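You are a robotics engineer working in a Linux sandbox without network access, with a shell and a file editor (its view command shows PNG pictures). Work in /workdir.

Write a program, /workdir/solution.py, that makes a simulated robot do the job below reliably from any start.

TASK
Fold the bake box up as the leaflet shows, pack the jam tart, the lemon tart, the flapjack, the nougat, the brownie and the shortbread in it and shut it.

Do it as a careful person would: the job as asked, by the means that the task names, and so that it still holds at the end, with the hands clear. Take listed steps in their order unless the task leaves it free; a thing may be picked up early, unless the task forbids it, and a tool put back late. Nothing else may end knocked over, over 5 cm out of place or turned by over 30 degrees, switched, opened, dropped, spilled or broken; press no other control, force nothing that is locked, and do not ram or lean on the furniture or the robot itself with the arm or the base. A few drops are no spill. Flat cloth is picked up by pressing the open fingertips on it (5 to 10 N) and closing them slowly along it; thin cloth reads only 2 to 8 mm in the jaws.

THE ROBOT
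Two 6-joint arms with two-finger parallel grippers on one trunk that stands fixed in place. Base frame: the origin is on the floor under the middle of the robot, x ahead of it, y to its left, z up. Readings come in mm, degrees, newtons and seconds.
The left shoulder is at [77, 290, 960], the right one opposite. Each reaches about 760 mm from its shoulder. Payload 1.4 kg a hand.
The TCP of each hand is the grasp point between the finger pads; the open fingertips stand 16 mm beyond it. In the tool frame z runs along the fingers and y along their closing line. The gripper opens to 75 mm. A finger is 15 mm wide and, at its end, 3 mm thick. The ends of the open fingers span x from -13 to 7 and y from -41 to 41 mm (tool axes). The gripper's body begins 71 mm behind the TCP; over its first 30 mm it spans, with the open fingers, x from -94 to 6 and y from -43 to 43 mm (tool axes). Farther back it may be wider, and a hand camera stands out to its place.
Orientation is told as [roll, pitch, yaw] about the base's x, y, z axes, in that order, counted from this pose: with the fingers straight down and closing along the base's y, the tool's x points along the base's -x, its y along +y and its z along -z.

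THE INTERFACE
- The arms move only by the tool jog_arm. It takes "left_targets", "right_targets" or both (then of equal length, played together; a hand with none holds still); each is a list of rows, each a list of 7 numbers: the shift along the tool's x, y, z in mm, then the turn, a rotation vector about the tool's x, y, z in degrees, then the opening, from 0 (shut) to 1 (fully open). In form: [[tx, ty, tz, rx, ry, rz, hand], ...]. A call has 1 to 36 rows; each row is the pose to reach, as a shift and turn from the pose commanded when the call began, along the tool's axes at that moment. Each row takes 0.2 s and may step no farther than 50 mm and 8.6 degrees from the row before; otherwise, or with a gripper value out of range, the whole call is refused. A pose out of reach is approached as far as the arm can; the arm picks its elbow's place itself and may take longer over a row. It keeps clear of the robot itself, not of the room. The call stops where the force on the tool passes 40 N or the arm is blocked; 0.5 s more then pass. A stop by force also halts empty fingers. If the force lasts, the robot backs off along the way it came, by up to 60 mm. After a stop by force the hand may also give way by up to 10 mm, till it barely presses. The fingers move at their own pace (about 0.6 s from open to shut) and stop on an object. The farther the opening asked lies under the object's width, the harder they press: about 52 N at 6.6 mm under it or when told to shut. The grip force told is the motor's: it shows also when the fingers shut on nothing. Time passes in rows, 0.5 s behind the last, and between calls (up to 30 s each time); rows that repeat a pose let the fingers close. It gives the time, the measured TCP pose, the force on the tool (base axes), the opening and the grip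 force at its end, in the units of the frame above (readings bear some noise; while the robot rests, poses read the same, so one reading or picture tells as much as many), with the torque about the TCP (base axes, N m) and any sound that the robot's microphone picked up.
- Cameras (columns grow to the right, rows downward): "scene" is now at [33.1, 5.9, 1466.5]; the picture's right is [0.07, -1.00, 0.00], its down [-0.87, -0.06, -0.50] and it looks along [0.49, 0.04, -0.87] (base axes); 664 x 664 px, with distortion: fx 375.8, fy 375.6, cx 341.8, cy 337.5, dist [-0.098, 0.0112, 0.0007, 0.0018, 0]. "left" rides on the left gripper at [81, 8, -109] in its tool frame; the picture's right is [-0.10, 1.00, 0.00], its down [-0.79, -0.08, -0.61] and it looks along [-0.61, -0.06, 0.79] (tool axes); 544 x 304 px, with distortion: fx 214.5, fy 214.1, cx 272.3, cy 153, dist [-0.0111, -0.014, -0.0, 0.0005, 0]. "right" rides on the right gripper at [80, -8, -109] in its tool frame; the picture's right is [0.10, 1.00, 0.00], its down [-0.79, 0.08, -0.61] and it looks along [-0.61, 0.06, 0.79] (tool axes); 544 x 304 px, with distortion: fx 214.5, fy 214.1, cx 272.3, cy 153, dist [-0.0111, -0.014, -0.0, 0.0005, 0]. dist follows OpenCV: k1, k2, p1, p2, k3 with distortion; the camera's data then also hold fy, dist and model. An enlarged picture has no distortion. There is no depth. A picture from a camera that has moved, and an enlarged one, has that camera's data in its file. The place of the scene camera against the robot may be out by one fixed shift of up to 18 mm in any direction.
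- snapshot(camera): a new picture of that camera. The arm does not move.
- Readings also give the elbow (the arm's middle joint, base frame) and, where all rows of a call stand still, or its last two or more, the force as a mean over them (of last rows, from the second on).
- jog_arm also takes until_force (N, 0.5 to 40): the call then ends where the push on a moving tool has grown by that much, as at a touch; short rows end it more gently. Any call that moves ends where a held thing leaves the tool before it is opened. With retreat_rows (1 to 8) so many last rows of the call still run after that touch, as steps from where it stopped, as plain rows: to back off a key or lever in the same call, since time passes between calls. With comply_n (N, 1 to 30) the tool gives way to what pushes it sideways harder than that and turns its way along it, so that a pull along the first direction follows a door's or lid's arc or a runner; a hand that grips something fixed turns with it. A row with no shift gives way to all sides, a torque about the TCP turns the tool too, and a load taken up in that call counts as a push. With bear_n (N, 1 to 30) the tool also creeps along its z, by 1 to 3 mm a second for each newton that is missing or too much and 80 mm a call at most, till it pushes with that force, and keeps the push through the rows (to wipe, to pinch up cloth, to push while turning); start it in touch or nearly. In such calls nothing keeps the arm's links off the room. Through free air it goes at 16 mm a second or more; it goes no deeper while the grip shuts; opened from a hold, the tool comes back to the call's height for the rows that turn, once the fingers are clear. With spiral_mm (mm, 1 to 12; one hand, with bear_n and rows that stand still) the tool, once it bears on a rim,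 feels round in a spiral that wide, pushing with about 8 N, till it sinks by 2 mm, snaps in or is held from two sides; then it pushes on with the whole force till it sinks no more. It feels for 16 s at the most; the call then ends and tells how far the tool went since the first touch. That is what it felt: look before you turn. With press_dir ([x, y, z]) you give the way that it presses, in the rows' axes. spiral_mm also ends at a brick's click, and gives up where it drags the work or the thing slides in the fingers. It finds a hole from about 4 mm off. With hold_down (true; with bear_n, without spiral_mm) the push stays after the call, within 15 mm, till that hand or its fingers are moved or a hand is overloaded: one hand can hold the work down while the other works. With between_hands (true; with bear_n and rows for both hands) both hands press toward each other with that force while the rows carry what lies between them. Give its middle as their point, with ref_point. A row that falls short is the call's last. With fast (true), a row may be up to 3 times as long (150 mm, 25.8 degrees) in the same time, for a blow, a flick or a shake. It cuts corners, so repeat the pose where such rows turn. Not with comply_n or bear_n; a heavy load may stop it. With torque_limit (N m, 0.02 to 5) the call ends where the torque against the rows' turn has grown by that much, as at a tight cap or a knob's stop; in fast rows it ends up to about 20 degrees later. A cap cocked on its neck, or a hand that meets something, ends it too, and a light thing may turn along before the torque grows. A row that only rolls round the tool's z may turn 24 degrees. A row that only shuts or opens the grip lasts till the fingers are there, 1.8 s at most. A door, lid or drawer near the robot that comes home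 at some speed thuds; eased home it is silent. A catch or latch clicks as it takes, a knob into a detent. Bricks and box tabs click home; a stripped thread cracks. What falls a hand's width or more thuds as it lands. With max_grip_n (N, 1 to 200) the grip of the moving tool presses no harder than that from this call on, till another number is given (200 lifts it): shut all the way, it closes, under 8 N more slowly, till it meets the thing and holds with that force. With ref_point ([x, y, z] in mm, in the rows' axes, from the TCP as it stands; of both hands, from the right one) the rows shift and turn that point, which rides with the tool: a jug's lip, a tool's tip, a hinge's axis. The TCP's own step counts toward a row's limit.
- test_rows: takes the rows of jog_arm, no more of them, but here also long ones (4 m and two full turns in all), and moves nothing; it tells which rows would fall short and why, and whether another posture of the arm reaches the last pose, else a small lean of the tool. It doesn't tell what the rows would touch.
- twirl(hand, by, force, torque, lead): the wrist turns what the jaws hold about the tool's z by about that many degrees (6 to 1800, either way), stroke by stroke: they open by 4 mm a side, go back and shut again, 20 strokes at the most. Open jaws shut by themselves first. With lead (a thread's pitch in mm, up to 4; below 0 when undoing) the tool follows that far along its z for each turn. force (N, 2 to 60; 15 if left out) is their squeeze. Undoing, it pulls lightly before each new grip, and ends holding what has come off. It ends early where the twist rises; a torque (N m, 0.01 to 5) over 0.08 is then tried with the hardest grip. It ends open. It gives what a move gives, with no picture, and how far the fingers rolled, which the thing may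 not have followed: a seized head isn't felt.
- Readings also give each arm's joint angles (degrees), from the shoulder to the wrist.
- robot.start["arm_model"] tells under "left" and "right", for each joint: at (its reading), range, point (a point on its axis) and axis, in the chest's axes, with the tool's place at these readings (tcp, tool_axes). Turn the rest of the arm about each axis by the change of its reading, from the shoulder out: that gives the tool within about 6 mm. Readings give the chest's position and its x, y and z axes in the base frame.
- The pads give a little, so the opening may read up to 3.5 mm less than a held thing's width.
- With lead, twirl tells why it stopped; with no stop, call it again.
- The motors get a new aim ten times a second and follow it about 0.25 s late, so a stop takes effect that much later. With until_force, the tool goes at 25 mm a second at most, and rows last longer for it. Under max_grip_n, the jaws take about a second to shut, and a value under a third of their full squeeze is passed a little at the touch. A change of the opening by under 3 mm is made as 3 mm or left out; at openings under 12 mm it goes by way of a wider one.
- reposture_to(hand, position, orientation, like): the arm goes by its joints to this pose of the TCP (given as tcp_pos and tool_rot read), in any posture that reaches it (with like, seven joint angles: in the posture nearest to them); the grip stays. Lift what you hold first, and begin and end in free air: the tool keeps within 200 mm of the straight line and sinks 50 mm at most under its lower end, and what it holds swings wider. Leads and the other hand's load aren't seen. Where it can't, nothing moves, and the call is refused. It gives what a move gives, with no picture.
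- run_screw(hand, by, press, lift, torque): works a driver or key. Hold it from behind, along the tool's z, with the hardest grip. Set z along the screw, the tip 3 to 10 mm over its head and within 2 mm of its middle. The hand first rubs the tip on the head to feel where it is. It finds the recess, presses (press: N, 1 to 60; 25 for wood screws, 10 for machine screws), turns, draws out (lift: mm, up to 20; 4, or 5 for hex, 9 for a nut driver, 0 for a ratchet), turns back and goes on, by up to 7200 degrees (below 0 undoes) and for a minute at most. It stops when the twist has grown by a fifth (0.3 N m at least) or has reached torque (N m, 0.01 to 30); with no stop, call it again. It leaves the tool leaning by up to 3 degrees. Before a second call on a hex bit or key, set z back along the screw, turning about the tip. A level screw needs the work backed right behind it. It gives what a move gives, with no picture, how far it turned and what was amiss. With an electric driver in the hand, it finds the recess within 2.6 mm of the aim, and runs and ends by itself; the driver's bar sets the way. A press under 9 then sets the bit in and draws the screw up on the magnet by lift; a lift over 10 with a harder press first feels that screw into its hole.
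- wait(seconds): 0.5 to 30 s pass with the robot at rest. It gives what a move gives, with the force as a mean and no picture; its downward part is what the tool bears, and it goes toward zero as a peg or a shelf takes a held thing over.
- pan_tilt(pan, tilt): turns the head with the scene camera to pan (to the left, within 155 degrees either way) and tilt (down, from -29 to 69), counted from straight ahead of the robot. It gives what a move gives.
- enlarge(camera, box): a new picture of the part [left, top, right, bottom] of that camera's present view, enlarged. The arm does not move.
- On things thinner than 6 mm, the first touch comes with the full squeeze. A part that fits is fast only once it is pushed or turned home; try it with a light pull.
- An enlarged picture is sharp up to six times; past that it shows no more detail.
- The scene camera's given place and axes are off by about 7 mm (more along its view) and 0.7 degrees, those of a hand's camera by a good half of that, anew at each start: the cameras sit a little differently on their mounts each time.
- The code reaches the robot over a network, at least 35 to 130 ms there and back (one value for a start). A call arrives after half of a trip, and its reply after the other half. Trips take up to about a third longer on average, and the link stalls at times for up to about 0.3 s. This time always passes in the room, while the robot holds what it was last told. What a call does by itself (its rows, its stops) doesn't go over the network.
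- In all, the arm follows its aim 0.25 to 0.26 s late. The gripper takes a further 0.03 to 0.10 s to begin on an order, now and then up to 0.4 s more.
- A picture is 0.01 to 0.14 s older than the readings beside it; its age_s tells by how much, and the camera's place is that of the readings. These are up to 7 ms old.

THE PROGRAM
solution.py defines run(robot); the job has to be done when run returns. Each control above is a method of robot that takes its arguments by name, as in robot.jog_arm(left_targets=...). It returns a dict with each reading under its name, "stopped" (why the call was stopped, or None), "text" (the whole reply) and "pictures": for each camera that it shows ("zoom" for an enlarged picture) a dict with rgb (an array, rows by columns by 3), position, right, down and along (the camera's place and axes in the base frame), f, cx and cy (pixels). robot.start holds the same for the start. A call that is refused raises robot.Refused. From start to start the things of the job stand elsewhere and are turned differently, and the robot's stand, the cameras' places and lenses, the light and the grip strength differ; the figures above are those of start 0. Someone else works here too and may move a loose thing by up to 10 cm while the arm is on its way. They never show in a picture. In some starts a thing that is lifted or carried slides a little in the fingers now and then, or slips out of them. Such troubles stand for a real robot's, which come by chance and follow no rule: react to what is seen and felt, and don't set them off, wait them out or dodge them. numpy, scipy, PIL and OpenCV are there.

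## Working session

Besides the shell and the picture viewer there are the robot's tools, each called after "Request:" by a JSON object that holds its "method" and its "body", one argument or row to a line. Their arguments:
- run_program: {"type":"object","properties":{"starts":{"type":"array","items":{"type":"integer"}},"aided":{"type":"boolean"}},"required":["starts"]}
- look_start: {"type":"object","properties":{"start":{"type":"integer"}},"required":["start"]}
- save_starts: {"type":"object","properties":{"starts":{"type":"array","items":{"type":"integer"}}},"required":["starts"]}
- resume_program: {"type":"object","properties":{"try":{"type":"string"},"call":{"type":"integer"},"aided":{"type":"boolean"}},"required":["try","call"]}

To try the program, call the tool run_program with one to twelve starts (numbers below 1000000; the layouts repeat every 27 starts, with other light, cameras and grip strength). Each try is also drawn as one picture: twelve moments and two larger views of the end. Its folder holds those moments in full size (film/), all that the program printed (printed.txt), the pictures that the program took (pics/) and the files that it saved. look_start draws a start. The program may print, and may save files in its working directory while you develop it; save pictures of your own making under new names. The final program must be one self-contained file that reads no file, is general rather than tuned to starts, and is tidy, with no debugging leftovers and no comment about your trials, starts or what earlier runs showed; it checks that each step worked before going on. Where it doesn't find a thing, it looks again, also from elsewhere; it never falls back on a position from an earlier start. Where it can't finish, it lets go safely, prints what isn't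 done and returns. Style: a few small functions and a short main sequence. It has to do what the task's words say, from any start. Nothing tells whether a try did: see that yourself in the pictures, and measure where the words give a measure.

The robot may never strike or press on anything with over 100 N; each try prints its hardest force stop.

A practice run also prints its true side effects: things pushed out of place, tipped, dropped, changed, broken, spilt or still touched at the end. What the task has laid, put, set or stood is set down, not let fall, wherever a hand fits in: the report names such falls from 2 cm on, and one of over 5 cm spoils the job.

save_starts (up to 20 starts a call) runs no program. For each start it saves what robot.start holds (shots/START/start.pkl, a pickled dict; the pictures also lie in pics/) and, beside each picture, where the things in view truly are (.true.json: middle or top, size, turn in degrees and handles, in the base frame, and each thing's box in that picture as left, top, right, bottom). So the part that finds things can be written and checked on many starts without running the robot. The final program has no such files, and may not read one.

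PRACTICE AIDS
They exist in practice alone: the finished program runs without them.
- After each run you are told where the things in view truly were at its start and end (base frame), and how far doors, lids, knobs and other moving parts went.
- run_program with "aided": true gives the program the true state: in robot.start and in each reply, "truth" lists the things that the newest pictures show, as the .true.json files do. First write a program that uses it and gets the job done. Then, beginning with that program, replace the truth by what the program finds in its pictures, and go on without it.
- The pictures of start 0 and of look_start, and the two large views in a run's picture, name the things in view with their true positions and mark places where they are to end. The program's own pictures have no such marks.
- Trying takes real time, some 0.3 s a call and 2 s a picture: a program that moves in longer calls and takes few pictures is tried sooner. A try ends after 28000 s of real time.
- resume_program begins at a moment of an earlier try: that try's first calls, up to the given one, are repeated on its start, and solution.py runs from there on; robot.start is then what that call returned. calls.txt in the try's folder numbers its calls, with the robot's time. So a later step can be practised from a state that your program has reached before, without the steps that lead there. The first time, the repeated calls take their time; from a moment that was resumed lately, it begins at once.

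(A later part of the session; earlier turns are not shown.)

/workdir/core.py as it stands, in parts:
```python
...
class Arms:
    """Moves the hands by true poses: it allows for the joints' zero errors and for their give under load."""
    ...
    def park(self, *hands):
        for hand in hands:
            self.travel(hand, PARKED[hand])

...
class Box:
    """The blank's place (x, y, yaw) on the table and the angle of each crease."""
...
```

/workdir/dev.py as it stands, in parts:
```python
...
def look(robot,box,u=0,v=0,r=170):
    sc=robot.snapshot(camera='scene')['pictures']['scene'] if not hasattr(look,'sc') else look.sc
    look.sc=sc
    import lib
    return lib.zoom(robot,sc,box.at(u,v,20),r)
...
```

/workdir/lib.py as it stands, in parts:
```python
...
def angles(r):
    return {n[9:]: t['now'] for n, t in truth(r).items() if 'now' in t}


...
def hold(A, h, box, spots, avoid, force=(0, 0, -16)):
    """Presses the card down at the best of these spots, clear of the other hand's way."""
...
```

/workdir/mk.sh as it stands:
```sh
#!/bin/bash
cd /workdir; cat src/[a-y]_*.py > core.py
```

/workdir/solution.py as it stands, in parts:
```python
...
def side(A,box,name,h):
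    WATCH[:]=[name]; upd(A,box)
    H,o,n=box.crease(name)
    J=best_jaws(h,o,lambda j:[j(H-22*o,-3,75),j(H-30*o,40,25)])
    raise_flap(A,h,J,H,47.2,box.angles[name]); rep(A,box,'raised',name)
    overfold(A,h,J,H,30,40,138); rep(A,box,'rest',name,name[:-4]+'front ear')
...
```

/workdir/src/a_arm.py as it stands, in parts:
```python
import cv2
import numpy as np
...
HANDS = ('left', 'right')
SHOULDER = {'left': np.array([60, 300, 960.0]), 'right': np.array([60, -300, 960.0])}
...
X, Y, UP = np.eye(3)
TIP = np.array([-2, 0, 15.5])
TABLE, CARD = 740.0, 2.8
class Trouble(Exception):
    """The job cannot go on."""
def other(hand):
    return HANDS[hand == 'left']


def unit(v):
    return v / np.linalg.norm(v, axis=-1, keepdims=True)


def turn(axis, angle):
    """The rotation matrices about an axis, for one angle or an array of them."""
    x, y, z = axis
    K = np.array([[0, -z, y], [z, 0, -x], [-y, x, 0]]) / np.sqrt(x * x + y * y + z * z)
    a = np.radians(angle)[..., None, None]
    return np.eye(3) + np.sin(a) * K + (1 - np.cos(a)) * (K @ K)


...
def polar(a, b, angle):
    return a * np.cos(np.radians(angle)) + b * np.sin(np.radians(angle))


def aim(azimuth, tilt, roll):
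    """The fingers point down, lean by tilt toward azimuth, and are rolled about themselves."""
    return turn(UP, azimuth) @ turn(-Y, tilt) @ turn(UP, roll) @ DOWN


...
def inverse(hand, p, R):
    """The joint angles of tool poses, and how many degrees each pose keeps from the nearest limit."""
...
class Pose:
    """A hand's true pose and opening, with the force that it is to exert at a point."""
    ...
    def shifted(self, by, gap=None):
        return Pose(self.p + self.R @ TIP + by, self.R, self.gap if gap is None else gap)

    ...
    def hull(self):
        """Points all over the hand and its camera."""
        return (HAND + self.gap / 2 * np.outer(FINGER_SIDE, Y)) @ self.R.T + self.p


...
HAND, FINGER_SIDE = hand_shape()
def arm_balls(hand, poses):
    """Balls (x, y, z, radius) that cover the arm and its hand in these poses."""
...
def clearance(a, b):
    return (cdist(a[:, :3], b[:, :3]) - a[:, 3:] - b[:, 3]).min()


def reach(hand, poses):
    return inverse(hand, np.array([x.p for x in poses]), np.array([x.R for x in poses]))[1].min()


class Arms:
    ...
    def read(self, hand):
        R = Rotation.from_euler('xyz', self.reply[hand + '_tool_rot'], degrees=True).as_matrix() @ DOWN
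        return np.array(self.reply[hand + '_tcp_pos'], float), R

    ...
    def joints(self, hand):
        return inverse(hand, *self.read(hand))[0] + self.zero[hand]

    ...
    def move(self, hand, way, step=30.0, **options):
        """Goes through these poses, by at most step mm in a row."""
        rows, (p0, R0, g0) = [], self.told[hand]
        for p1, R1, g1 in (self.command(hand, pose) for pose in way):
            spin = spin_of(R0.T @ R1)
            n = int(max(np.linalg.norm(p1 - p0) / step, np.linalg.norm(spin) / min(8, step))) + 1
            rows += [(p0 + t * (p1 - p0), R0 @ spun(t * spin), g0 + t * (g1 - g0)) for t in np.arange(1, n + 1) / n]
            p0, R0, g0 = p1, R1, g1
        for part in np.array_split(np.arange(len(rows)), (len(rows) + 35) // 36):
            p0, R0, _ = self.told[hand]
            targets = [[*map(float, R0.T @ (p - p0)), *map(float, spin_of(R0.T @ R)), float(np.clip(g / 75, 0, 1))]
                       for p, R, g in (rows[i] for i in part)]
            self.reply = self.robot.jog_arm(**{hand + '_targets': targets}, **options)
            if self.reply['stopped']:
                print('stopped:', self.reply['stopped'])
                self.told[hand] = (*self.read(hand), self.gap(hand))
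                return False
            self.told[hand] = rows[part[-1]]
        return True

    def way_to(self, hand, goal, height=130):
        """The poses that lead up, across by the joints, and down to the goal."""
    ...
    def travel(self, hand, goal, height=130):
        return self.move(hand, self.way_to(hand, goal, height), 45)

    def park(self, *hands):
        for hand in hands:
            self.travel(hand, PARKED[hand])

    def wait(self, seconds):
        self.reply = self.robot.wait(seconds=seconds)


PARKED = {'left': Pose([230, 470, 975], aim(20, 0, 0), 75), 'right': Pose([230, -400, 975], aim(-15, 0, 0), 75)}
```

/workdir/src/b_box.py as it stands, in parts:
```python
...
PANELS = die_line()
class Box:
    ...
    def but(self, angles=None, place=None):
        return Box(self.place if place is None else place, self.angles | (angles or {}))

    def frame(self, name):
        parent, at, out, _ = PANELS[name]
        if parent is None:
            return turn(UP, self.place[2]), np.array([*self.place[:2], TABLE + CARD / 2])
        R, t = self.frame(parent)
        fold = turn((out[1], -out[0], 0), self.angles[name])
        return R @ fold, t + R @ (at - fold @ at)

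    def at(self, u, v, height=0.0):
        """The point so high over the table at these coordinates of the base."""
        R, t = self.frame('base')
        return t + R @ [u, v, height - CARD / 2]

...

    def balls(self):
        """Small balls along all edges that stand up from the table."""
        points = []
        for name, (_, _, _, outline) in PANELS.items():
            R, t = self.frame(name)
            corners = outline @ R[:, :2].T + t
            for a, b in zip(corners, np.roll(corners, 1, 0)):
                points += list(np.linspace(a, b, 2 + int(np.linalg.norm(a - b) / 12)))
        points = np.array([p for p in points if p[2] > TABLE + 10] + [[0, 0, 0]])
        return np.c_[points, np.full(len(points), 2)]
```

```bash
cd /workdir && cp -r src my/src_v1 && python3 - <<'E'
import re
s=open('src/a_arm.py').read()
s=s.replace('''            self.reply = self.robot.jog_arm(**{hand + '_targets': targets}, **options)
            if self.reply['stopped']:
                print('stopped:', self.reply['stopped'])
                self.told[hand] = (*self.read(hand), self.gap(hand))
                return False
            self.told[hand] = rows[part[-1]]
        return True
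''','''            due = self.reply['time_s'] + 0.2 * len(part)
            self.reply = self.robot.jog_arm(**{hand + '_targets': targets}, **options)
            if self.reply['stopped'] or self.reply['time_s'] < due:
                self.told[hand] = (*self.read(hand), self.gap(hand))
                raise Trouble(f"the {hand} arm was stopped: {self.reply['stopped'] or self.reply['text'][:300]}")
            self.told[hand] = rows[part[-1]]
''')
s=s.replace("        return self.move(hand, self.way_to(hand, goal, height), 45)","        self.move(hand, self.way_to(hand, goal, height), 45)")
s=s.replace('''        for hand in hands:
            self.travel(hand, PARKED[hand])''','''        for hand in hands:
            if np.linalg.norm(self.pose(hand).p - PARKED[hand].p) > 30:
                self.travel(hand, PARKED[hand])''')
open('src/a_arm.py','w').write(s)
s=open('src/b_box.py').read()
s=s[:s.index('    def balls(self):')]+'''    def balls(self, without=()):
        """Small balls along all edges that stand up from the table."""
        points = [[0, 0, 0]]
        for name in PANELS.keys() - set(without):
            R, t = self.frame(name)
            points += [p for p in rim(name, 10) @ R.T + t if p[2] > TABLE + 10]
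        return np.c_[points, np.full(len(points), 1.5)]

    def footprint(self, names=PANELS):
        """Points along the panels' edges."""
        return np.vstack([rim(name, 40) @ self.frame(name)[0].T + self.frame(name)[1] for name in names])


def rim(name, step):
    corners = np.c_[PANELS[name][3], np.zeros(len(PANELS[name][3]))]
    return np.vstack([np.linspace(a, b, 1 + int(np.linalg.norm(a - b) / step), endpoint=False)
                      for a, b in zip(corners, np.roll(corners, 1, 0))])


def family(name):
    """A panel and all that hangs on it."""
    return [name] + [n for child in PANELS if PANELS[child][0] == name for n in family(child)]
'''
open('src/b_box.py','w').write(s)
E
cat > src/d_plan.py <<'E'


class Jaws:
    """Poses of a hand that closes across a crease. Tilt raises the outer finger; lean and along suit the arm's reach."""

    def __init__(self, box, name, sign, lean, along):
        crease, self.out, _ = box.crease(name)
        self.sign, self.across = sign, np.cross(self.out, UP)
        self.foot = np.array([*crease[:2], TABLE]) + along * self.across
        self.level = turn(self.out, lean) @ np.column_stack([-sign * self.across, sign * self.out, -UP])
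        self.sideways = self.across * (self.level[:, 2] @ self.across) / self.level[2, 2]

    def __call__(self, inward, height, tilt, gap, push=(0, 0), finger=-1, squeeze=0.0, share=0.0):
        """The inner (-1) or outer (1) fingertip lies so far inward of the crease and so high, and pushes (inward, down)."""
        pose = Pose(self.foot - inward * self.out + height * (UP + self.sideways), turn(self.across, tilt) @ self.level,
                    gap - squeeze, -push[0] * self.out - push[1] * UP, TIP + finger * self.sign * gap / 2 * Y)
        pose.point = pose.point - finger * share * gap * self.out
        return pose


def jaw_styles(alongs, leans=(-20, -10, 0, 10, 20)):
    return {(sign, lean, along): 0.4 * abs(lean) + 0.04 * abs(along) for sign in (1, -1) for lean in leans for along in alongs}


class Work:
    """A hand's piece of work: its key poses in each style, the styles' costs, and where the other hand may hold the box."""

    def __init__(self, box, keys, styles, touched, pins=()):
        home = box.but(place=(0, 0, 0))
        walls, ways = home.balls(touched), [keys(home, *style) for style in styles]
        room = np.array([min(cdist(pose.hull(), walls[:, :3]).min() for pose in way) for way in ways])
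        self.keys, self.styles, self.pins = keys, list(styles), pins
        self.costs = np.array(list(styles.values())) + 2 * np.maximum(0, 10 - room)
        self.p, self.R = np.array([[x.p for x in way] for way in ways]), np.array([[x.R for x in way] for way in ways])

    def scores(self, hand, places):
        """How well the hand can work in each style with the box at each of the places."""
        Z = turn(UP, places[:, 2])[:, None, None]
        p = (Z @ self.p[..., None])[..., 0] + places[:, None, None] * [1, 1, 0]
        return np.minimum(inverse(hand, p, Z @ self.R)[1].min(-1), 25) - self.costs


def best_pin(hand, box, spots, busy):
    """The best pose to press the box down at one of the spots (u, v, height), and how good it is."""
    walls, best = box.balls(), (-99, None)
    for rank, spot in enumerate(box.at(*spot) for spot in spots):
        dx, dy, _ = spot - SHOULDER[hand]
        for swing, tilt, roll in itertools.product((0, -50, 50), (12, 25, 38), (0, -90, 90)):
            pose = Pose(spot, aim(np.degrees(np.arctan2(dy, dx)) + swing, tilt, roll), 0, -14 * UP)
            cost = rank + 0.12 * tilt
            score = min(reach(hand, [pose]), 25) - cost
            if score > best[0]:
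                balls = arm_balls(hand, [pose])
                score = min(score, 2.5 * clearance(balls, walls) - cost, (clearance(balls, busy) - 20) / 2 - cost)
                best = max(best, (score, pose), key=lambda b: b[0])
    return best


def best_plan(work, box, hand, scores):
    """The plan (score, hand, style, the other hand's pin) for the best of the styles."""
    style, score, pin = work.styles[scores.argmax()], scores.max(), None
    if work.pins and score > 0:
        holds, pin = best_pin(other(hand), box, work.pins, arm_balls(hand, work.keys(box, *style)))
        score = min(score, holds + 4)
    return score, hand, style, pin


def plan_here(work, box):
    return max((best_plan(work, box, hand, work.scores(hand, box.place[None])[0]) for hand in HANDS), key=lambda p: p[0])
E
sed -i 's/^import cv2$/import itertools\n\nimport cv2/' src/a_arm.py
cat > src/e_fold.py <<'E'


FLAPS = {'left side': 47.2, 'right side': 47.2, 'wall top': 50.6, 'front wall': 53, 'left lid wing': 38, 'right lid wing': 38, 'lid flap': 38}


def flap_work(box, name):
    def keys(box, *style):
        jaws = Jaws(box, name, *style)
        return [jaws(20, CARD, -3, 75), jaws(30, CARD, 38, 25)]
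    return Work(box, keys, jaw_styles((-16, 0, 16) if 'wall' in name else (-30, 0, 30)), family(name))


def nip_stroke(arms, hand, jaws, depth, length, rest, top):
    """One fingertip pins the card down while the other nips the flap's edge, and the hand tilts to lift it."""
    span, height = polar(X, Y, rest)[:2] * length
    arms.move(hand, [jaws(depth, CARD, -2.5, span + depth, (0, 28), squeeze=13, share=0.3)] * 5, max_grip_n=12)
    if arms.gap(hand) < span + depth - 11:
        return
    inside = arms.gap(hand) - span

    def chord(tilt):
        run, rise = polar(X, Y, tilt)[:2] * inside
        return run + np.sqrt(max(length ** 2 - (rise + height) ** 2, 400))
    steps = [(-2.5, 0.2), (-2.5, 0.1), (-2, 0), (-1, 0), (0, 0), (1, 0), (2.5, 0)] if rest < 8 else [(-1, 0.1), (1, 0)]
    steps += [(tilt, 0) for tilt in np.r_[np.arange(4, top, 3.5), [top] * 12]]
    arms.move(hand, [jaws(depth, CARD, tilt, chord(tilt), (0, 28), squeeze=8, share=share) for tilt, share in steps])
    note('  stroke %.1f/%.1f chord %.1f' % (inside, depth, chord(top)), hand)
    arms.move(hand, [jaws(depth, CARD, top / 2, min(75, chord(top) + 10), (0, 14)), jaws(depth, CARD, 0, 75, (0, 7))], 12)


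def overfold(arms, hand, jaws, depth, peak):
    """Shuts the jaws on a raised flap, folds it far past upright and holds it, as the card springs back by almost half."""
    arms.move(hand, [jaws(depth, CARD, 0, gap, (0, 22)) for gap in np.r_[np.linspace(70, depth + 4, 10), depth + 4]], max_grip_n=10)
    if arms.gap(hand) > depth + 9:
        arms.move(hand, [jaws(depth, CARD, 0, 75, (0, 7))], 12)
        return False
    way = [jaws(depth, CARD, tilt, (depth * np.sin(np.radians(angle)) + 2) / np.cos(np.radians(angle - 90 - tilt)), (0, 22), squeeze=1)
           for angle, tilt in zip(np.linspace(95, peak, 12), np.linspace(3, 36, 12))]
    arms.move(hand, way + way[-1:] * 2, max_grip_n=16)
    arms.wait(9)
    note('  over %.1f' % way[-1].gap, hand)
    arms.move(hand, [jaws(depth, CARD, 30, 40, (0, 11)), jaws(depth, CARD, 15, 65, (0, 7)), jaws(depth, 8, 0, 75)], 14)
    return True


def fold_flap(job, name, peak, wanted):
    """Folds a flap with one hand until it rests at the wanted angle; with no peak, it is only raised."""
    arms, length = job.arms, FLAPS[name]
    hand, style, _ = job.stage(flap_work(job.box, name))
    arms.travel(hand, Jaws(job.box, name, *style)(22, 22, -2.5, 75))
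    locked = 36
    for _ in range(9):
        job.look(hand, name)
        rest, jaws = job.box.bend(name), Jaws(job.box, name, *style)
        if rest >= wanted:
            return
        depth = min(69 - length * np.cos(np.radians(rest)), 30)
        arms.move(hand, [jaws(depth, 7, -2.5, 75), jaws(depth, CARD, -2.5, 75, (0, 28), share=0.3)], 10)
        if not peak or rest < locked:
            nip_stroke(arms, hand, jaws, depth, length, rest, 26 if rest < 8 else 36)
        elif overfold(arms, hand, jaws, depth, peak):
            peak += 4
        else:
            locked = min(rest + 4, 55)
        arms.move(hand, [jaws(depth, 22, -2.5, 75)], 12)
    raise Trouble(f'the {name} does not stay up')


def ear_way(box, name, peak, roll, swing, tilt, steps=16):
    """The shut fingers' way round an ear's crease, just touching the ear."""
    crease, out, inward = box.crease(name)
    along = np.cross(out, inward)
    crease = crease + along * (TABLE + 14 - crease[2]) / along[2]
    dx, dy, _ = polar(out, inward, 235)
    R = aim(np.degrees(np.arctan2(dy, dx)) + swing, tilt, roll - swing)
    finger = (HAND - TIP) @ R.T
    finger = finger[finger[:, 2] < 38]
    way = []
    for angle in np.linspace(min(box.angles[name] - 20, 60), peak, steps):
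        ray, push = polar(out, inward, angle), polar(out, inward, angle + 90)
        tip = crease + 40 * ray - (np.max(finger @ push) + CARD / 2) * push
        way.append(Pose([*tip[:2], TABLE + 11], R, 0, push * np.clip(angle / 100, 0, 1.3)))
    return way


def ear_work(box, name):
    def keys(box, *style):
        return ear_way(box, name, 148, *style, steps=3)

    def overhang(style):
        late = keys(box, *style)[-1]
        reaches, heights = (late.hull() - late.point) @ unit(late.force), late.hull()[:, 2] - TABLE
        return max(0, reaches[heights < 50].max() - reaches[heights < 16].max())
    styles = [(roll, swing, tilt) for roll in (-120, -90, -45, 90, 120, 135, 180, 225, 45)
              for swing, tilt in ((0, 0), (0, 15), (-60, 20), (60, 20), (-90, 20), (90, 20))]
    far = -1 if 'back' in name else 1
    pins = [(u, far * v, CARD) for v in (100, 145, 30) for u in (-55, 55)] + [(u, v, CARD) for u, v in ((0, 230), (-100, 215), (100, 215))]
    return Work(box, keys, {style: 0.6 * overhang(style) + 0.1 * style[2] for style in styles}, [name, PANELS[name][0]], pins)


def fold_ear(job, name):
    """Sweeps an ear round until it rests square to its side."""
    hand, style, pin = job.stage(ear_work(job.box, name))
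    job.hold(other(hand), pin)
    peak = 146
    for _ in range(4):
        job.arms.travel(hand, ear_way(job.box, name, peak, *style)[0].shifted(50 * UP), 70)
        job.look(hand, name)
        way = ear_way(job.box, name, peak, *style)
        job.arms.move(hand, [way[0].shifted(45 * UP)] + way + way[-1:], 14)
        job.arms.wait(7)
        note('  over', hand)
        job.arms.move(hand, [pose.shifted(0 * UP) for pose in way[:7:-1]] + [way[8].shifted(55 * UP)], 14)
        job.look(hand, name)
        if job.box.angles[name] > 80:
            return
        peak += min(1.5 * (87 - job.box.angles[name]), 15)
    raise Trouble(f'the {name} does not stay folded')


def roll_way(jaws, steps=14):
    """The outer finger stands the front wall up; the inner one then rolls the inner wall down against it."""
    way = [jaws(inward, height, -35, 75, (push, 0), finger=1)
           for inward, height, push in ((-54, 12, 0), (-35, 18, 2), (-16, 28, 3), (-1.4, 32, 5))]
    for down in np.linspace(-15, 90, steps):
        fold = polar(Y, X, 45 + down / 2) * 6.7 + polar(X, -Y, down) * 33 + polar(Y, X, down) * CARD / 2
        tilt = np.interp(down, [-15, 0, 45, 90], [35, 30, 12, 0])
        gap = (fold[0] + CARD / 2) / np.cos(np.radians(tilt))
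        way.append(jaws(fold[0], 48.6 + fold[1], -tilt, gap, (3, 2), squeeze=0.5))
    return way


def roll_work(box):
    def keys(box, *style):
        way = roll_way(Jaws(box, 'front wall', *style), 2)
        return [way[0], way[3], way[-1]]
    pins = [(u, v, CARD) for v in (98, 140) for u in (0, -50, 50)]
    return Work(box, keys, jaw_styles((-16, 0, 16)), family('front wall'), pins)
E
cat >> src/b_box.py <<'E'
E
python3 - <<'E'
s=open('/workdir/src/b_box.py').read()
s=s.replace('''    def balls(self, without''','''    def bend(self, name):
        """A flap's angle; the two creases of the wall top count as one."""
        return self.angles[name] + (self.angles['inner wall'] if name == 'wall top' else 0)

    def balls(self, without''')
open('/workdir/src/b_box.py','w').write(s)
E
./mk.sh; cat > my/feas.py <<'E'
import sys,time; sys.path.insert(0,'/workdir')
from core import *
import matplotlib; matplotlib.use('Agg')
E
python3 -c "import matplotlib" 
```

```text
Traceback (most recent call last):
  File "<string>", line 1, in <module>
    import matplotlib
ModuleNotFoundError: No module named 'matplotlib'
```

```bash
cd /workdir && cat > my/feas.py <<'E'
import sys,time; sys.path.insert(0,'/workdir')
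from core import *
S={'left side':83,'right side':83}; E={**S,**{a+b:86 for a in('left','right') for b in(' front ear',' back ear')}}
I={**E,'wall top':47,'inner wall':47}; F={**I,'front wall':33}; D={**E,'left side':90,'right side':90,'front wall':90,'wall top':90,'inner wall':90}
B=lambda a:Box((0,0,0),a)
t=time.time()
W={'Lside':(flap_work(B({}),'left side'),{}),'Rside':(flap_work(B({'left side':83}),'right side'),{})}
for k,n in (('LF','left front ear'),('RF','right front ear'),('LB','left back ear'),('RB','right back ear')): W[k]=(ear_work(B(S),n),S)
W['inner']=(flap_work(B(E),'wall top'),E); W['front']=(flap_work(B(I),'front wall'),I); W['roll']=(roll_work(B(F)),F)
for k,n in (('Lw','left lid wing'),('Rw','right lid wing'),('tuck','lid flap')): W[k]=(flap_work(B(D),n),D)
print(time.time()-t,{k:round(w.costs.min(),1) for k,(w,_) in W.items()})
print(' '*16+''.join('%7s'%k for k in W))
for x,y in ((350,150),(350,280),(430,130),(430,250),(500,180)):
    for yaw in (-120,-90,-60,-30,0,30):
        print('%4d%5d%6d '%(x,y,yaw),end='')
        for k,(w,a) in W.items():
            p=plan_here(w,Box((x,y,yaw),a)); print('%6.0f%s'%(p[0],p[1][0]),end='')
        print(flush=True)
print(time.time()-t)
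E
python3 my/feas.py
```

```text
0.23027634620666504 {'Lside': np.float64(0.0), 'Rside': np.float64(0.0), 'LF': np.float64(0.0), 'RF': np.float64(0.0), 'LB': np.float64(0.0), 'RB': np.float64(0.0), 'inner': np.float64(0.6), 'front': np.float64(0.6), 'roll': np.float64(0.0), 'Lw': np.float64(0.0), 'Rw': np.float64(0.0), 'tuck': np.float64(0.0)}
                  Lside  Rside     LF     RF     LB     RB  inner  front   roll     Lw     Rw   tuck
 350  150  -120     25l    25l    23l    23l    18l    21r    17r    17r    -1l    20l    20l   -33r
 350  150   -90     25l    25l    17l    24r    25l    22l    24l    16l    19l    18l    16l   -58l
 350  150   -60     21l    25l    16r    22r    25l    24l    24l    24l    22r    17l    17l    14l
 350  150   -30     19r    25l    22r    24r    25l    24l    24l    24l    25r    12l    24l    25l
 350  150     0     19l    25l    24r    24r    24l    24l    24l    24l    25r    21l    25l    25l
 350  150    30     25l    25l    25r     5l    24l    24l    24l    24l    21r    18l    19l    25l
 350  280  -120     25l    25l    18l    18l    16l    -7l    19l    22l    17l    20l    21l   -28l
 350  280   -90     25l    25l    -8l    13r    21l     9l     9l    19l    -6l    23l    21l   -53l
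 350  280   -60     25l    25l   -20l    22r    25l    22l    24l    24l   -18r    21l    20l   -10l
 350  280   -30     24l    25l     4r    14r    25l    24l    24l    24l   -40r    17l    24l    24l
 350  280     0     20l    25l    15r    -3l    25l    24l    24l    24l   -14r    18l    25l    25l
 350  280    30     25l    25l    23r    -2l    22l    24l    24l    24l   -12l    16l    19l    25l
 430  130  -120     25l    25l    21l    21l    16l     3r     7l    -0r    17l   -18l    -2l   -39r
 430  130   -90     21l    25l     9l    19r    24l    21l    10l     3l    17r   -19l   -39l  -139l
 430  130   -60     11l    20l    21r    24r    25l    17l    21l    18l    22r   -23l   -19l   -32l
 430  130   -30     16r     7l    24r    24r    25l    22l    24l    24l    25r    -6l    -6l    20l
 430  130     0      6l    18l    25r    -0r    25l    24l    22l    24l    19r     7l    25l    25l
 430  130    30     21l    24l    24r    -1l    25l    24l     6l    22l    17r    25l    25l    25l
 430  250  -120     25l    25l    17l    17l    16l    -4l    15l     8l    16l    -4l    16l   -81r
 430  250   -90     25l    25l    -8l    11r    23l    21l    14l     4l   -13l    16l    12l  -133l
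 430  250   -60     21l    25l   -14l    12r    25l    23l    21l    16l   -29r     9l   -12l   -68l
 430  250   -30     11l    25l     5r    -9r    25l    23l    24l    24l   -54r     1l    -4l    13l
 430  250     0      8l    25l    22r   -15l    25l    24l    24l    24l   -22r     6l    21l    25l
 430  250    30     17l    25l    16r    -5l    24l    24l    24l    24l   -15l    21l    25l    25l
 500  180  -120     22l    21l    16l    16l     1l    -2l    -4l   -22l     8l   -50l   -61l  -120r
 500  180   -90     21l    21l    -8l    16r    13l     8l    -4l   -22l   -12l   -61l   -49l  -205l
 500  180   -60     10l    16l   -11r    10r    22l    -5l    17l     6l   -31r   -42l   -50l  -112l
 500  180   -30    -13l   -31l    10r    -6r    25l     7l    22l    21l   -37r   -27l   -61l   -20l
 500  180     0    -12l   -31l    23r    -9l    24l    22l    17l    21l    -6l   -15l   -25l    24l
 500  180    30     11l    16l    15r    -5l    22l    22l   -13l    17l   -54r    14l    25l    25l
16.917266845703125
```

```bash
cd /workdir && cat >> src/d_plan.py <<'E'


def grip_pose(box, side, sign, lean):
    """The open hand astride a side wall."""
    return Jaws(box, side, sign, lean, 0)(-16 - 2 * box.crease(side)[2][2], 22, 0, 28, finger=1)


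def grip_work(box):
    sides = [side for side in ('left side', 'right side') if box.angles[side] > 70]
    styles = {(side, sign, lean): 0.15 * abs(lean) for side in sides for sign in (1, -1) for lean in (-30, -15, 0, 15, 30)}
    return Work(box, lambda *style: [grip_pose(*style)], styles, [n for side in sides for n in family(side)])


def free_places(box, floor, places):
    """Whether the box lies on the table, clear of all else, at each of the places."""
    points = box.but(place=(0, 0, 0)).footprint()
    return floor((turn(UP, places[:, 2])[:, None] @ points[..., None])[..., 0][..., :2] + places[:, None, :2]).min(1) > 0


def plan_move(work, box, floor):
    """The best place for this work that one hand can slide the box to: (the work's score there, place, hand, grip)."""
    places = np.array(list(itertools.product(range(270, 570, 20), range(30, 400, 20), range(-130, 60, 10))), float)
    grips, shift = grip_work(box), places - box.place
    for part in (1, 0.75, 0.5):
        shift = shift[free_places(box, floor, box.place + part * shift)]
    options = []
    for shifts in np.array_split(shift, len(shift) // 150 + 1):
        places = box.place + shifts
        holds = np.array([np.min([grips.scores(hand, box.place + t * shifts) for t in (0, 0.5, 1)], 0) for hand in HANDS])
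        cost = 0.012 * np.hypot(*shifts[:, :2].T) + 0.02 * np.abs(shifts[:, 2]) + np.maximum(0, 14 - holds.max((0, 2)))
        cost += 0.02 * np.hypot(*(places[:, :2] - [370, 150]).T) + 0.04 * np.abs(places[:, 2] + 15)
        for hand in HANDS:
            scores = work.scores(hand, places)
            options += [(scores[i].max() - cost[i], cost[i], places[i], hand, scores[i], holds[:, i])
                        for i in np.nonzero(holds.max((0, 2)) > 3)[0]]
    best, tried = (-99, -99, None, None, None), []
    for hope, cost, place, hand, scores, holds in sorted(options, key=lambda o: -o[0]):
        if hope < best[0] + 2 or len(tried) > 40:
            break
        if not any(hand == h and np.abs(place - p).sum() < 45 for h, p in tried):
            tried.append((hand, place))
            score = best_plan(work, box.but(place=place), hand, scores)[0]
            which, style = np.unravel_index(holds.argmax(), holds.shape)
            best = max(best, (score - cost, score, place, HANDS[which], grips.styles[style]), key=lambda b: b[0])
    return best[1:]
E
cat > src/h_job.py <<'E'


class Job:
    """The robot, what it knows of the box and the table, and the hand that holds the box down."""

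    def __init__(self, robot):
        self.robot, self.arms = robot, Arms(robot)
        self.box = self.floor = self.held = None

    def hold(self, hand, pin):
        self.arms.travel(hand, pin.shifted(25 * UP))
        self.arms.move(hand, [pin.shifted(2 * UP), pin], 10)
        self.held = hand, pin

    def clear(self, *hands):
        """Takes these hands off the box and out of the way; the one that holds it goes last."""
        holder, pin = self.held or (None, None)
        self.arms.park(*(hand for hand in hands if hand != holder))
        if holder in hands:
            self.held = None
            self.arms.move(holder, [pin.shifted(0 * UP), pin.shifted(30 * UP)], 12)
            self.arms.park(holder)

    def slide(self, place, hand, grip):
        """Takes the box by a side wall and slides it to the place."""
        self.clear(other(hand))
        self.arms.travel(hand, grip_pose(self.box, *grip).shifted(50 * UP))
        self.look(hand)
        start, pose = self.box.place, grip_pose(self.box, *grip)
        self.arms.move(hand, [pose.shifted(50 * UP), pose] + [pose.shifted(0 * UP, 1.6)] * 4, 14, max_grip_n=12)
        way = [grip_pose(self.box.but(place=start + t * (place - start)), *grip) for t in np.linspace(0, 1, 12)]
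        self.arms.move(hand, [pose.shifted(0 * UP, 1.6) for pose in way + way[-1:]], 12)
        note('  slid', hand)
        self.arms.move(hand, [way[-1]] * 3 + [way[-1].shifted(50 * UP)], 14)
        self.box = self.box.but(place=place)
        self.look(hand)

    def stage(self, work):
        """Finds a good plan for the work, and slides the box to a better place first where that is needed."""
        if self.held:
            self.clear(*HANDS)
        for _ in range(3):
            plan = plan_here(work, self.box)
            if plan[0] > 15 or max(self.box.angles['left side'], self.box.angles['right side']) < 70:
                break
            score, *move = plan_move(work, self.box, self.floor)
            note('plan %.0f -> %.0f %s' % (plan[0], score, move))
            if score < plan[0] + 4:
                break
            self.slide(*move)
        else:
            plan = plan_here(work, self.box)
        note('plan %.0f %s %s' % plan[:3])
        if plan[0] < 0:
            raise Trouble('no hand reaches the box there')
        self.clear(other(plan[1]))
        return plan[1:]
E
cat > dev.py <<'E'
import core
from core import *
import pickle,os
np.set_printoptions(precision=1, suppress=True, linewidth=200)
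ZERO={18:{'left':[-0.6,0.6,-0.6,0.7,0.8,4.5],'right':[0.75,-0.9,1.65,-2.4,-0.75,0.35]},2:{'left':[0,2.2,-1.3,1.9,2,.1],'right':[-.8,1.5,-.8,.7,1.7,.4]}}
def truth(r): return {t['name']: t for t in r.get('truth', [])}
def tangles(r): return {n[9:]: t['now'] for n, t in truth(r).items() if 'now' in t}
SHORT={n:''.join(w[0] for w in n.split()).upper() for n in PANELS}; SHORT['lid']='LID'
class D: job=None; last={}; place=None; n=0
def note(tag,h=None):
    A=D.job.arms; an=tangles(A.reply); t=truth(A.reply)
    ch=' '.join('%s %.0f'%(SHORT[n],a) for n,a in an.items() if abs(a-D.last.get(n,0))>1.5)
    D.last.update({n:a for n,a in an.items() if abs(a-D.last.get(n,0))>1.5})
    pl=''
    if 'bake box' in t:
        b=t['bake box']; p=np.array([*b['centre'][:2],b['yaw'],b['tilt']])
        if D.place is None or np.abs(p-D.place).max()>1.5: D.place=p; pl=str(p.astype(int))
    snd=[l for l in A.reply['text'].split('\n') if 'sound' in l or 'hear' in l or 'click' in l]
    print('%3.0f'%A.reply['time_s'],tag,ch,pl,'' if h is None else 'g %.1f f %.0f'%(A.gap(h),A.reply[h+'_finger_force']),*snd,flush=True)
core.note=note
def true_box(job,r):
    t=truth(r); b=t.get('bake box')
    job.box=job.box.but(tangles(r),[*b['centre'][:2],b['yaw']] if b else None)
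def true_look(job,hand=None,*names):
    r=job.robot.snapshot(camera=hand or 'scene'); true_box(job,job.arms.reply); true_box(job,r)
    pickle.dump(dict(hand=hand,names=names,reply={k:v for k,v in job.arms.reply.items() if k!='pictures'},pic={k:v for k,v in r['pictures'][hand or 'scene'].items()},place=job.box.place,angles=job.box.angles),open('look%03d.pkl'%D.n,'wb')); D.n+=1
    note('  look')
def begin(robot,layout=None):
    if 'left_tcp_pos' not in robot.start: robot.start=robot.wait(seconds=.5)
    job=D.job=Job(robot); job.box=Box([0,0,0]); true_box(job,robot.start)
    if layout is None: layout=18 if job.box.place[2]<-60 else 2
    job.arms.zero={h:np.array(ZERO[layout][h]) for h in HANDS}
    tray,edge={18:((346,-129,179),195),2:((414,-180,-143),245)}[layout]
    def floor(p):
        d=np.abs((p-tray[:2])@turn(UP,tray[2])[:2,:2])-[85,120]
        return np.minimum(np.minimum(np.linalg.norm(np.maximum(d,0),axis=-1)-25,p[...,0]-edge+10),720-p[...,0])
    job.floor=floor; Job.look=true_look
    return job
def zoom(job,u=0,v=0,r=170):
    import lib
    if not hasattr(zoom,'sc'): zoom.sc=job.robot.snapshot(camera='scene')['pictures']['scene']
    return lib.zoom(job.robot,zoom.sc,job.box.at(u,v,20),r)
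E
cat > solution.py <<'E'
import sys; sys.path.insert(0,'/workdir')
from dev import *
def run(robot):
    job=begin(robot); job.clear(*HANDS); job.look()
    try:
        for n in sorted(('left side','right side'),key=lambda n:-plan_here(flap_work(job.box,n),job.box)[0]): fold_flap(job,n,138,76)
        for n in ('left front ear','right front ear','right back ear','left back ear'): fold_ear(job,n)
        fold_flap(job,'wall top',158,85)
        fold_flap(job,'front wall',None,26)
    except Trouble as e: print(e)
    job.clear(*HANDS); zoom(job)
E
./mk.sh; python3 - <<'E'
import sys,time; sys.path.insert(0,'/workdir')
from core import *
S={'left side':83,'right side':83}
def floor(p):
    tray,edge=((346,-129,179),195)
    d=np.abs((p-tray[:2])@turn(UP,tray[2])[:2,:2])-[85,120]
    return np.minimum(np.minimum(np.linalg.norm(np.maximum(d,0),axis=-1)-25,p[...,0]-edge+10),720-p[...,0])
b=Box((405,189,-89),S); t=time.time()
for n in ('left front ear','right front ear'):
    w=ear_work(b,n); print(plan_here(w,b)[:3],plan_move(w,b,floor),time.time()-t)
E
```

```text
(np.float64(-0.024547133036262103), 'left', (225, 0, 0)) (np.float64(23.0), array([390., 210., -30.]), 'left', ('left side', 1, 0)) 1.2896013259887695
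(np.float64(23.0), 'right', (90, 60, 20)) (np.float64(25.0), array([390., 170., -70.]), 'left', ('left side', 1, 0)) 1.8472163677215576
```

Request:
{"method": "run_program", "body": {
  "starts": [2,18],
  "aided": true
}}

```text
start 2: the program ran to its end; ended at 134 s after 55 calls; force stops 0; side effects: none; picture: runs/025_start2/film.png
truly, at the start (base frame, mm): bake box middle [393.0, 192.0, 741.0], turned 7.0 degrees; jam tart middle [399.0, -97.0, 752.0], turned -138.0 degrees; bake box inside top [392.0, 194.0, 743.0], turned 7.0 degrees; lemon tart middle [339.0, -143.0, 752.0], turned -150.0 degrees; flapjack middle [444.0, -157.0, 753.0], turned -139.0 degrees; nougat middle [384.0, -203.0, 754.0], turned -146.0 degrees; brownie middle [489.0, -217.0, 754.0], turned -135.0 degrees; shortbread middle [429.0, -263.0, 752.0], turned -148.0 degrees; baking tray middle [414.0, -180.0, 744.0], turned -143.0 degrees; bake box left front ear middle [291.0, 77.0, 741.0], turned to -0.0 degrees (shut 90.0, open 0.0); bake box left side middle [278.0, 178.0, 741.0], turned to 0.0 degrees (shut 90.0, open 0.0); bake box front wall middle [405.0, 92.0, 741.0], turned to -0.0 degrees (shut 90.0, open 0.0); bake box wall top middle [408.0, 66.0, 741.0], turned to -0.0 degrees (shut 90.0, open 0.0); bake box inner wall middle [411.0, 40.0, 741.0], turned to 0.0 degrees (shut 90.0, open 0.0); bake box left back ear middle [267.0, 277.0, 741.0], turned to 0.0 degrees (shut 90.0, open 0.0); bake box back wall middle [381.0, 292.0, 741.0], turned to -0.0 degrees (shut 90.0, open 0.0)
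truly, at the end (base frame, mm): bake box middle [372.0, 193.0, 742.0], turned 3.0 degrees; jam tart middle [399.0, -97.0, 752.0], turned -138.0 degrees; bake box inside top [372.0, 195.0, 743.0], turned 3.0 degrees; lemon tart middle [339.0, -143.0, 752.0], turned -150.0 degrees; flapjack middle [444.0, -157.0, 753.0], turned -139.0 degrees; nougat middle [384.0, -203.0, 754.0], turned -146.0 degrees; brownie middle [489.0, -217.0, 754.0], turned -135.0 degrees; shortbread middle [429.0, -263.0, 752.0], turned -148.0 degrees; bake box left lid wing middle [255.0, 385.0, 742.0], turned to 0.0 degrees (shut 90.0, open 0.0); bake box lid flap middle [355.0, 478.0, 741.0], turned to 0.0 degrees (shut 90.0, open 0.0); bake box lid middle [360.0, 388.0, 741.0], turned to -0.0 degrees (shut 90.0, open 0.0); bake box left back ear middle [251.0, 286.0, 742.0], turned to 0.0 degrees (shut 90.0, open 0.0); bake box back wall middle [366.0, 293.0, 742.0], turned to -0.0 degrees (shut 90.0, open 0.0); bake box right lid wing middle [465.0, 397.0, 742.0], turned to 0.0 degrees (shut 90.0, open 0.0); bake box right back ear middle [464.0, 298.0, 764.0], turned to 0.0 degrees (shut 90.0, open 0.0); bake box left side middle [257.0, 186.0, 742.0], turned to 0.0 degrees (shut 90.0, open 0.0)
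truly, parts that move: bake box left front ear turns from 90 (shut) to 0 (open) degrees: -0 at the start, -0 to -0 on the way, -0 at the end; bake box left side turns from 90 (shut) to 0 (open) degrees: 0 at the start, 0 to 0 on the way, 0 at the end; bake box front wall turns from 90 (shut) to 0 (open) degrees: -0 at the start, -0 to 0.1 on the way, 0 at the end; bake box wall top turns from 90 (shut) to 0 (open) degrees: -0 at the start, -0 to -0 on the way, -0 at the end; bake box inner wall turns from 90 (shut) to 0 (open) degrees: 0 at the start, 0 to 0 on the way, -0 at the end; bake box left back ear turns from 90 (shut) to 0 (open) degrees: 0 at the start, 0 to 0 on the way, 0 at the end; bake box back wall turns from 90 (shut) to 0 (open) degrees: -0 at the start, -0 to -0 on the way, -0 at the end; bake box left lid wing turns from 90 (shut) to 0 (open) degrees: 0 at the start, 0 to 0 on the way, 0 at the end
  6   look  [393 192   7   0] 
  6 plan 25 left (1, 0, 0)   
 12   look   
 19   look   
 26   look   
 33   look   
 43   stroke 10.8/21.8 chord 56.6 RS 36 [396 193   7   0] g 54.4 f 7
 48   look RS 15 [393 193   6   0] 
 57   stroke 12.3/23.3 chord 53.1 RS 59  g 46.8 f 2
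 62   look RS 30 [386 193   5   0] 
 69   look   
 79   stroke 17.1/28.1 chord 47.0 RS 90 [388 193   5   0] g 38.8 f 0
 83   look RS 48 [381 193   4   0] 
102   over 21.6 RS 120  g 22.4 f 0
106   look RS 70 [376 193   4   0] 
124   over 20.3 RS 124 [378 192   4   0] g 20.4 f 0
the right side does not stay up

start 18: the program ran to its end; ended at 198 s after 76 calls; force stops 0; side effects: none; picture: runs/025_start18/film.png
truly, at the start (base frame, mm): bake box middle [405.0, 189.0, 741.0], turned -89.0 degrees; jam tart middle [385.0, -54.0, 752.0], turned -176.0 degrees; bake box inside top [407.0, 189.0, 743.0], turned -89.0 degrees; lemon tart middle [309.0, -53.0, 752.0], turned 172.0 degrees; flapjack middle [384.0, -129.0, 753.0], turned -177.0 degrees; nougat middle [308.0, -128.0, 754.0], turned 176.0 degrees; brownie middle [383.0, -204.0, 754.0], turned -173.0 degrees; shortbread middle [307.0, -203.0, 752.0], turned 174.0 degrees; baking tray middle [346.0, -129.0, 744.0], turned 179.0 degrees; bake box right front ear middle [304.0, 72.0, 741.0], turned to -0.0 degrees (shut 90.0, open 0.0); bake box front wall middle [305.0, 187.0, 741.0], turned to -0.0 degrees (shut 90.0, open 0.0); bake box right side middle [407.0, 73.0, 741.0], turned to 0.0 degrees (shut 90.0, open 0.0); bake box wall top middle [278.0, 186.0, 741.0], turned to -0.0 degrees (shut 90.0, open 0.0); bake box inner wall middle [251.0, 186.0, 741.0], turned to 0.0 degrees (shut 90.0, open 0.0); bake box right back ear middle [507.0, 75.0, 741.0], turned to 0.0 degrees (shut 90.0, open 0.0); bake box left front ear middle [300.0, 302.0, 741.0], turned to -0.0 degrees (shut 90.0, open 0.0)
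truly, at the end (base frame, mm): bake box middle [393.0, 209.0, 742.0], turned -31.0 degrees; jam tart middle [385.0, -54.0, 752.0], turned -176.0 degrees; bake box inside top [394.0, 211.0, 743.0], turned -31.0 degrees; lemon tart middle [309.0, -53.0, 752.0], turned 172.0 degrees; flapjack middle [384.0, -129.0, 753.0], turned -177.0 degrees; nougat middle [308.0, -128.0, 754.0], turned 176.0 degrees; brownie middle [383.0, -204.0, 754.0], turned -173.0 degrees; shortbread middle [307.0, -203.0, 752.0], turned 174.0 degrees; bake box left back ear middle [361.0, 344.0, 765.0], turned to 0.1 degrees (shut 90.0, open 0.0); bake box left lid wing middle [404.0, 433.0, 742.0], turned to 0.1 degrees (shut 90.0, open 0.0); bake box left side middle [310.0, 258.0, 765.0], turned to 78.7 degrees (shut 90.0, open 0.0); bake box back wall middle [444.0, 295.0, 742.0], turned to -0.0 degrees (shut 90.0, open 0.0); bake box left front ear middle [258.0, 170.0, 765.0], turned to 0.0 degrees (shut 90.0, open 0.0); bake box lid middle [493.0, 377.0, 741.0], turned to 0.0 degrees (shut 90.0, open 0.0); bake box lid flap middle [539.0, 455.0, 742.0], turned to 0.0 degrees (shut 90.0, open 0.0); baking tray middle [346.0, -129.0, 744.0], turned 179.0 degrees
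truly, parts that move: bake box right front ear turns from 90 (shut) to 0 (open) degrees: -0 at the start, -2.3 to -0 on the way, -1.3 at the end; bake box front wall turns from 90 (shut) to 0 (open) degrees: -0 at the start, -0 to 0.3 on the way, 0 at the end; bake box right side turns from 90 (shut) to 0 (open) degrees: 0 at the start, 0 to 135.5 on the way, 79.8 at the end; bake box wall top turns from 90 (shut) to 0 (open) degrees: -0 at the start, -0 to -0 on the way, 0 at the end; bake box inner wall turns from 90 (shut) to 0 (open) degrees: 0 at the start, 0 to 0 on the way, 0 at the end; bake box right back ear turns from 90 (shut) to 0 (open) degrees: 0 at the start, -2.3 to 0.1 on the way, -1.3 at the end; bake box left front ear turns from 90 (shut) to 0 (open) degrees: -0 at the start, -0 to 0.1 on the way, 0 at the end; bake box left side turns from 90 (shut) to 0 (open) degrees: 0 at the start, 0 to 132.9 on the way, 78.7 at the end
  7   look  [405 189 -89   0] 
  7 plan 25 left (1, 0, 0)   
 10   look   
 20   stroke 18.8/21.8 chord 63.4 LS 39 [405 192 -89   0] g 61.4 f 7
 23   look LS 17  
 32   stroke 23.0/23.9 chord 57.1 LS 70  g 49.9 f 7
 36   look LS 37 [405 190 -89   0] 
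 54   over 21.6 LS 125 [405 192 -89   0] g 21.2 f 0
 57   look LS 74 [405 190 -89   0] 
 76   over 20.3 LS 133 [406 193 -89   0] g 20.7 f 0
 79   look LS 79  
 79 plan 25 left (-1, 0, 0)   
 82   look   
 92   stroke 21.8/21.8 chord 65.8 RS 15 [406 191 -89   0] g 58.0 f 0
 96   look   
105   stroke 25.3/23.5 chord 58.9 RS 72  g 53.1 f 7
109   look RS 38  
128   over 21.6 RS 126  g 21.6 f 0
131   look RS 74 [407 193 -89   0] 
149   over 20.3 RS 136 RBE -2 RFE -2 [407 191 -89   0] g 20.7 f 2
153   look RS 80 [407 193 -89   0] 
153 plan -3 -> 23 [array([390., 210., -30.]), 'left', ('left side', 1, 0)]   
159   look   
166   slid LS 88 [393 210 -31   0] g 2.8 f 13
168   look LS 79  
168 plan 23 right (-120, -60, 20)   
184   look   
the right arm was stopped: time_s: 186.2
left_tcp_pos: [414.3, 360.4, 758.1]
left_tool_rot: [-1.3, -12.1, 15.1]
left_force: [-0.1, 1.7, 13.7]
left_ft_torque: [0.01, 0.02, -0.01]
left_finger_gap: 0.5
left_finger_force: 1.4
left_joint angles: [-10.4, 34.6, 0.0, 113.1, 20.1, 89.7, 4.6]
left_elbow: [227.1, 331.1, 1177.1]
right_tc
```

```bash
cd /workdir; ls runs/025_start18 runs/025_start18/film | head -50; tail -12 runs/025_start18/calls.txt; ./mont.py 25 'film/*.png@8:12' 'film/*.jpg@8:12' 'pics/*right.png@-1:' 'pics/*zoom.png' -w 640 -c 3; ls -d runs/025*
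```

```text
runs/025_start18:
calls.txt
film
film.png
look000.pkl
look001.pkl
look002.pkl
look003.pkl
look004.pkl
look005.pkl
look006.pkl
look007.pkl
look008.pkl
look009.pkl
look010.pkl
look011.pkl
look012.pkl
look013.pkl
pics
printed.txt
solution.py

runs/025_start18/film:
00_0s.png
01_7s.png
02_25s.png
03_38s.png
04_60s.png
05_76s.png
06_98s.png
07_112s.png
08_136s.png
09_159s.png
10_193s.png
11_198s.png
65 168.2 s snapshot
66 172.4 s jog_arm
67 176.1 s jog_arm
68 178.3 s jog_arm
69 184.5 s jog_arm
70 184.6 s snapshot
71 186.2 s jog_arm
72 192.6 s jog_arm
73 194.6 s jog_arm
74 198.2 s jog_arm
75 198.3 s snapshot
76 198.4 s enlarge
/workdir/runs/025_start2 6
runs/025_start18
runs/025_start2
```

View /workdir/runs/025_start18/film.png

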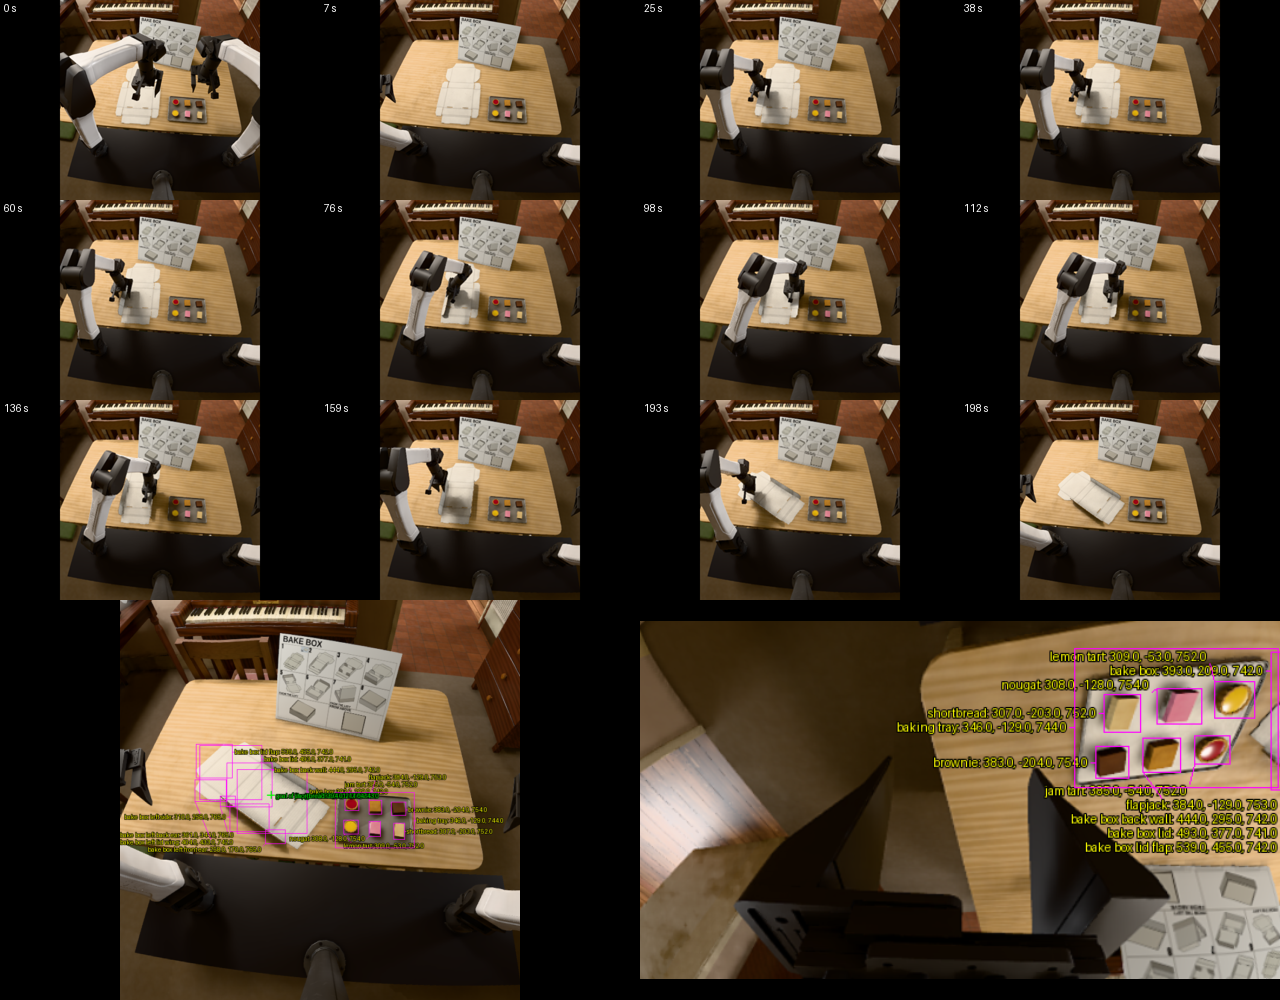

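```bash
cd /workdir && cat > solution.py <<'E'
import sys; sys.path.insert(0,'/workdir')
from dev import *
def run(robot):
    job=begin(robot,18); A=job.arms; job.box=Box((393,210,-31),{'left side':79,'right side':80})
    print(A.joints('right'),A.joints('left'),A.pose('right').point)
    way=ear_way(job.box,'left front ear',146,-120,-60,20)
    print([inverse('right',w.p,w.R)[0].round() for w in way[::5]], clearance(arm_balls('right',way[::5]),arm_balls('left',[A.pose('left')])))
    job.arms.travel('right',way[0].shifted(50*UP),70)
    try: A.move('right', [way[0].shifted(45 * UP)] + way + way[-1:], 14)
    except Trouble: pass
    print(A.reply['text']); print({k:v for k,v in A.reply.items() if k not in('text','truth') and 'left' not in k and 'right' not in k})
    zoom(job,0,0,400)
E
```

```text
(no output)
```

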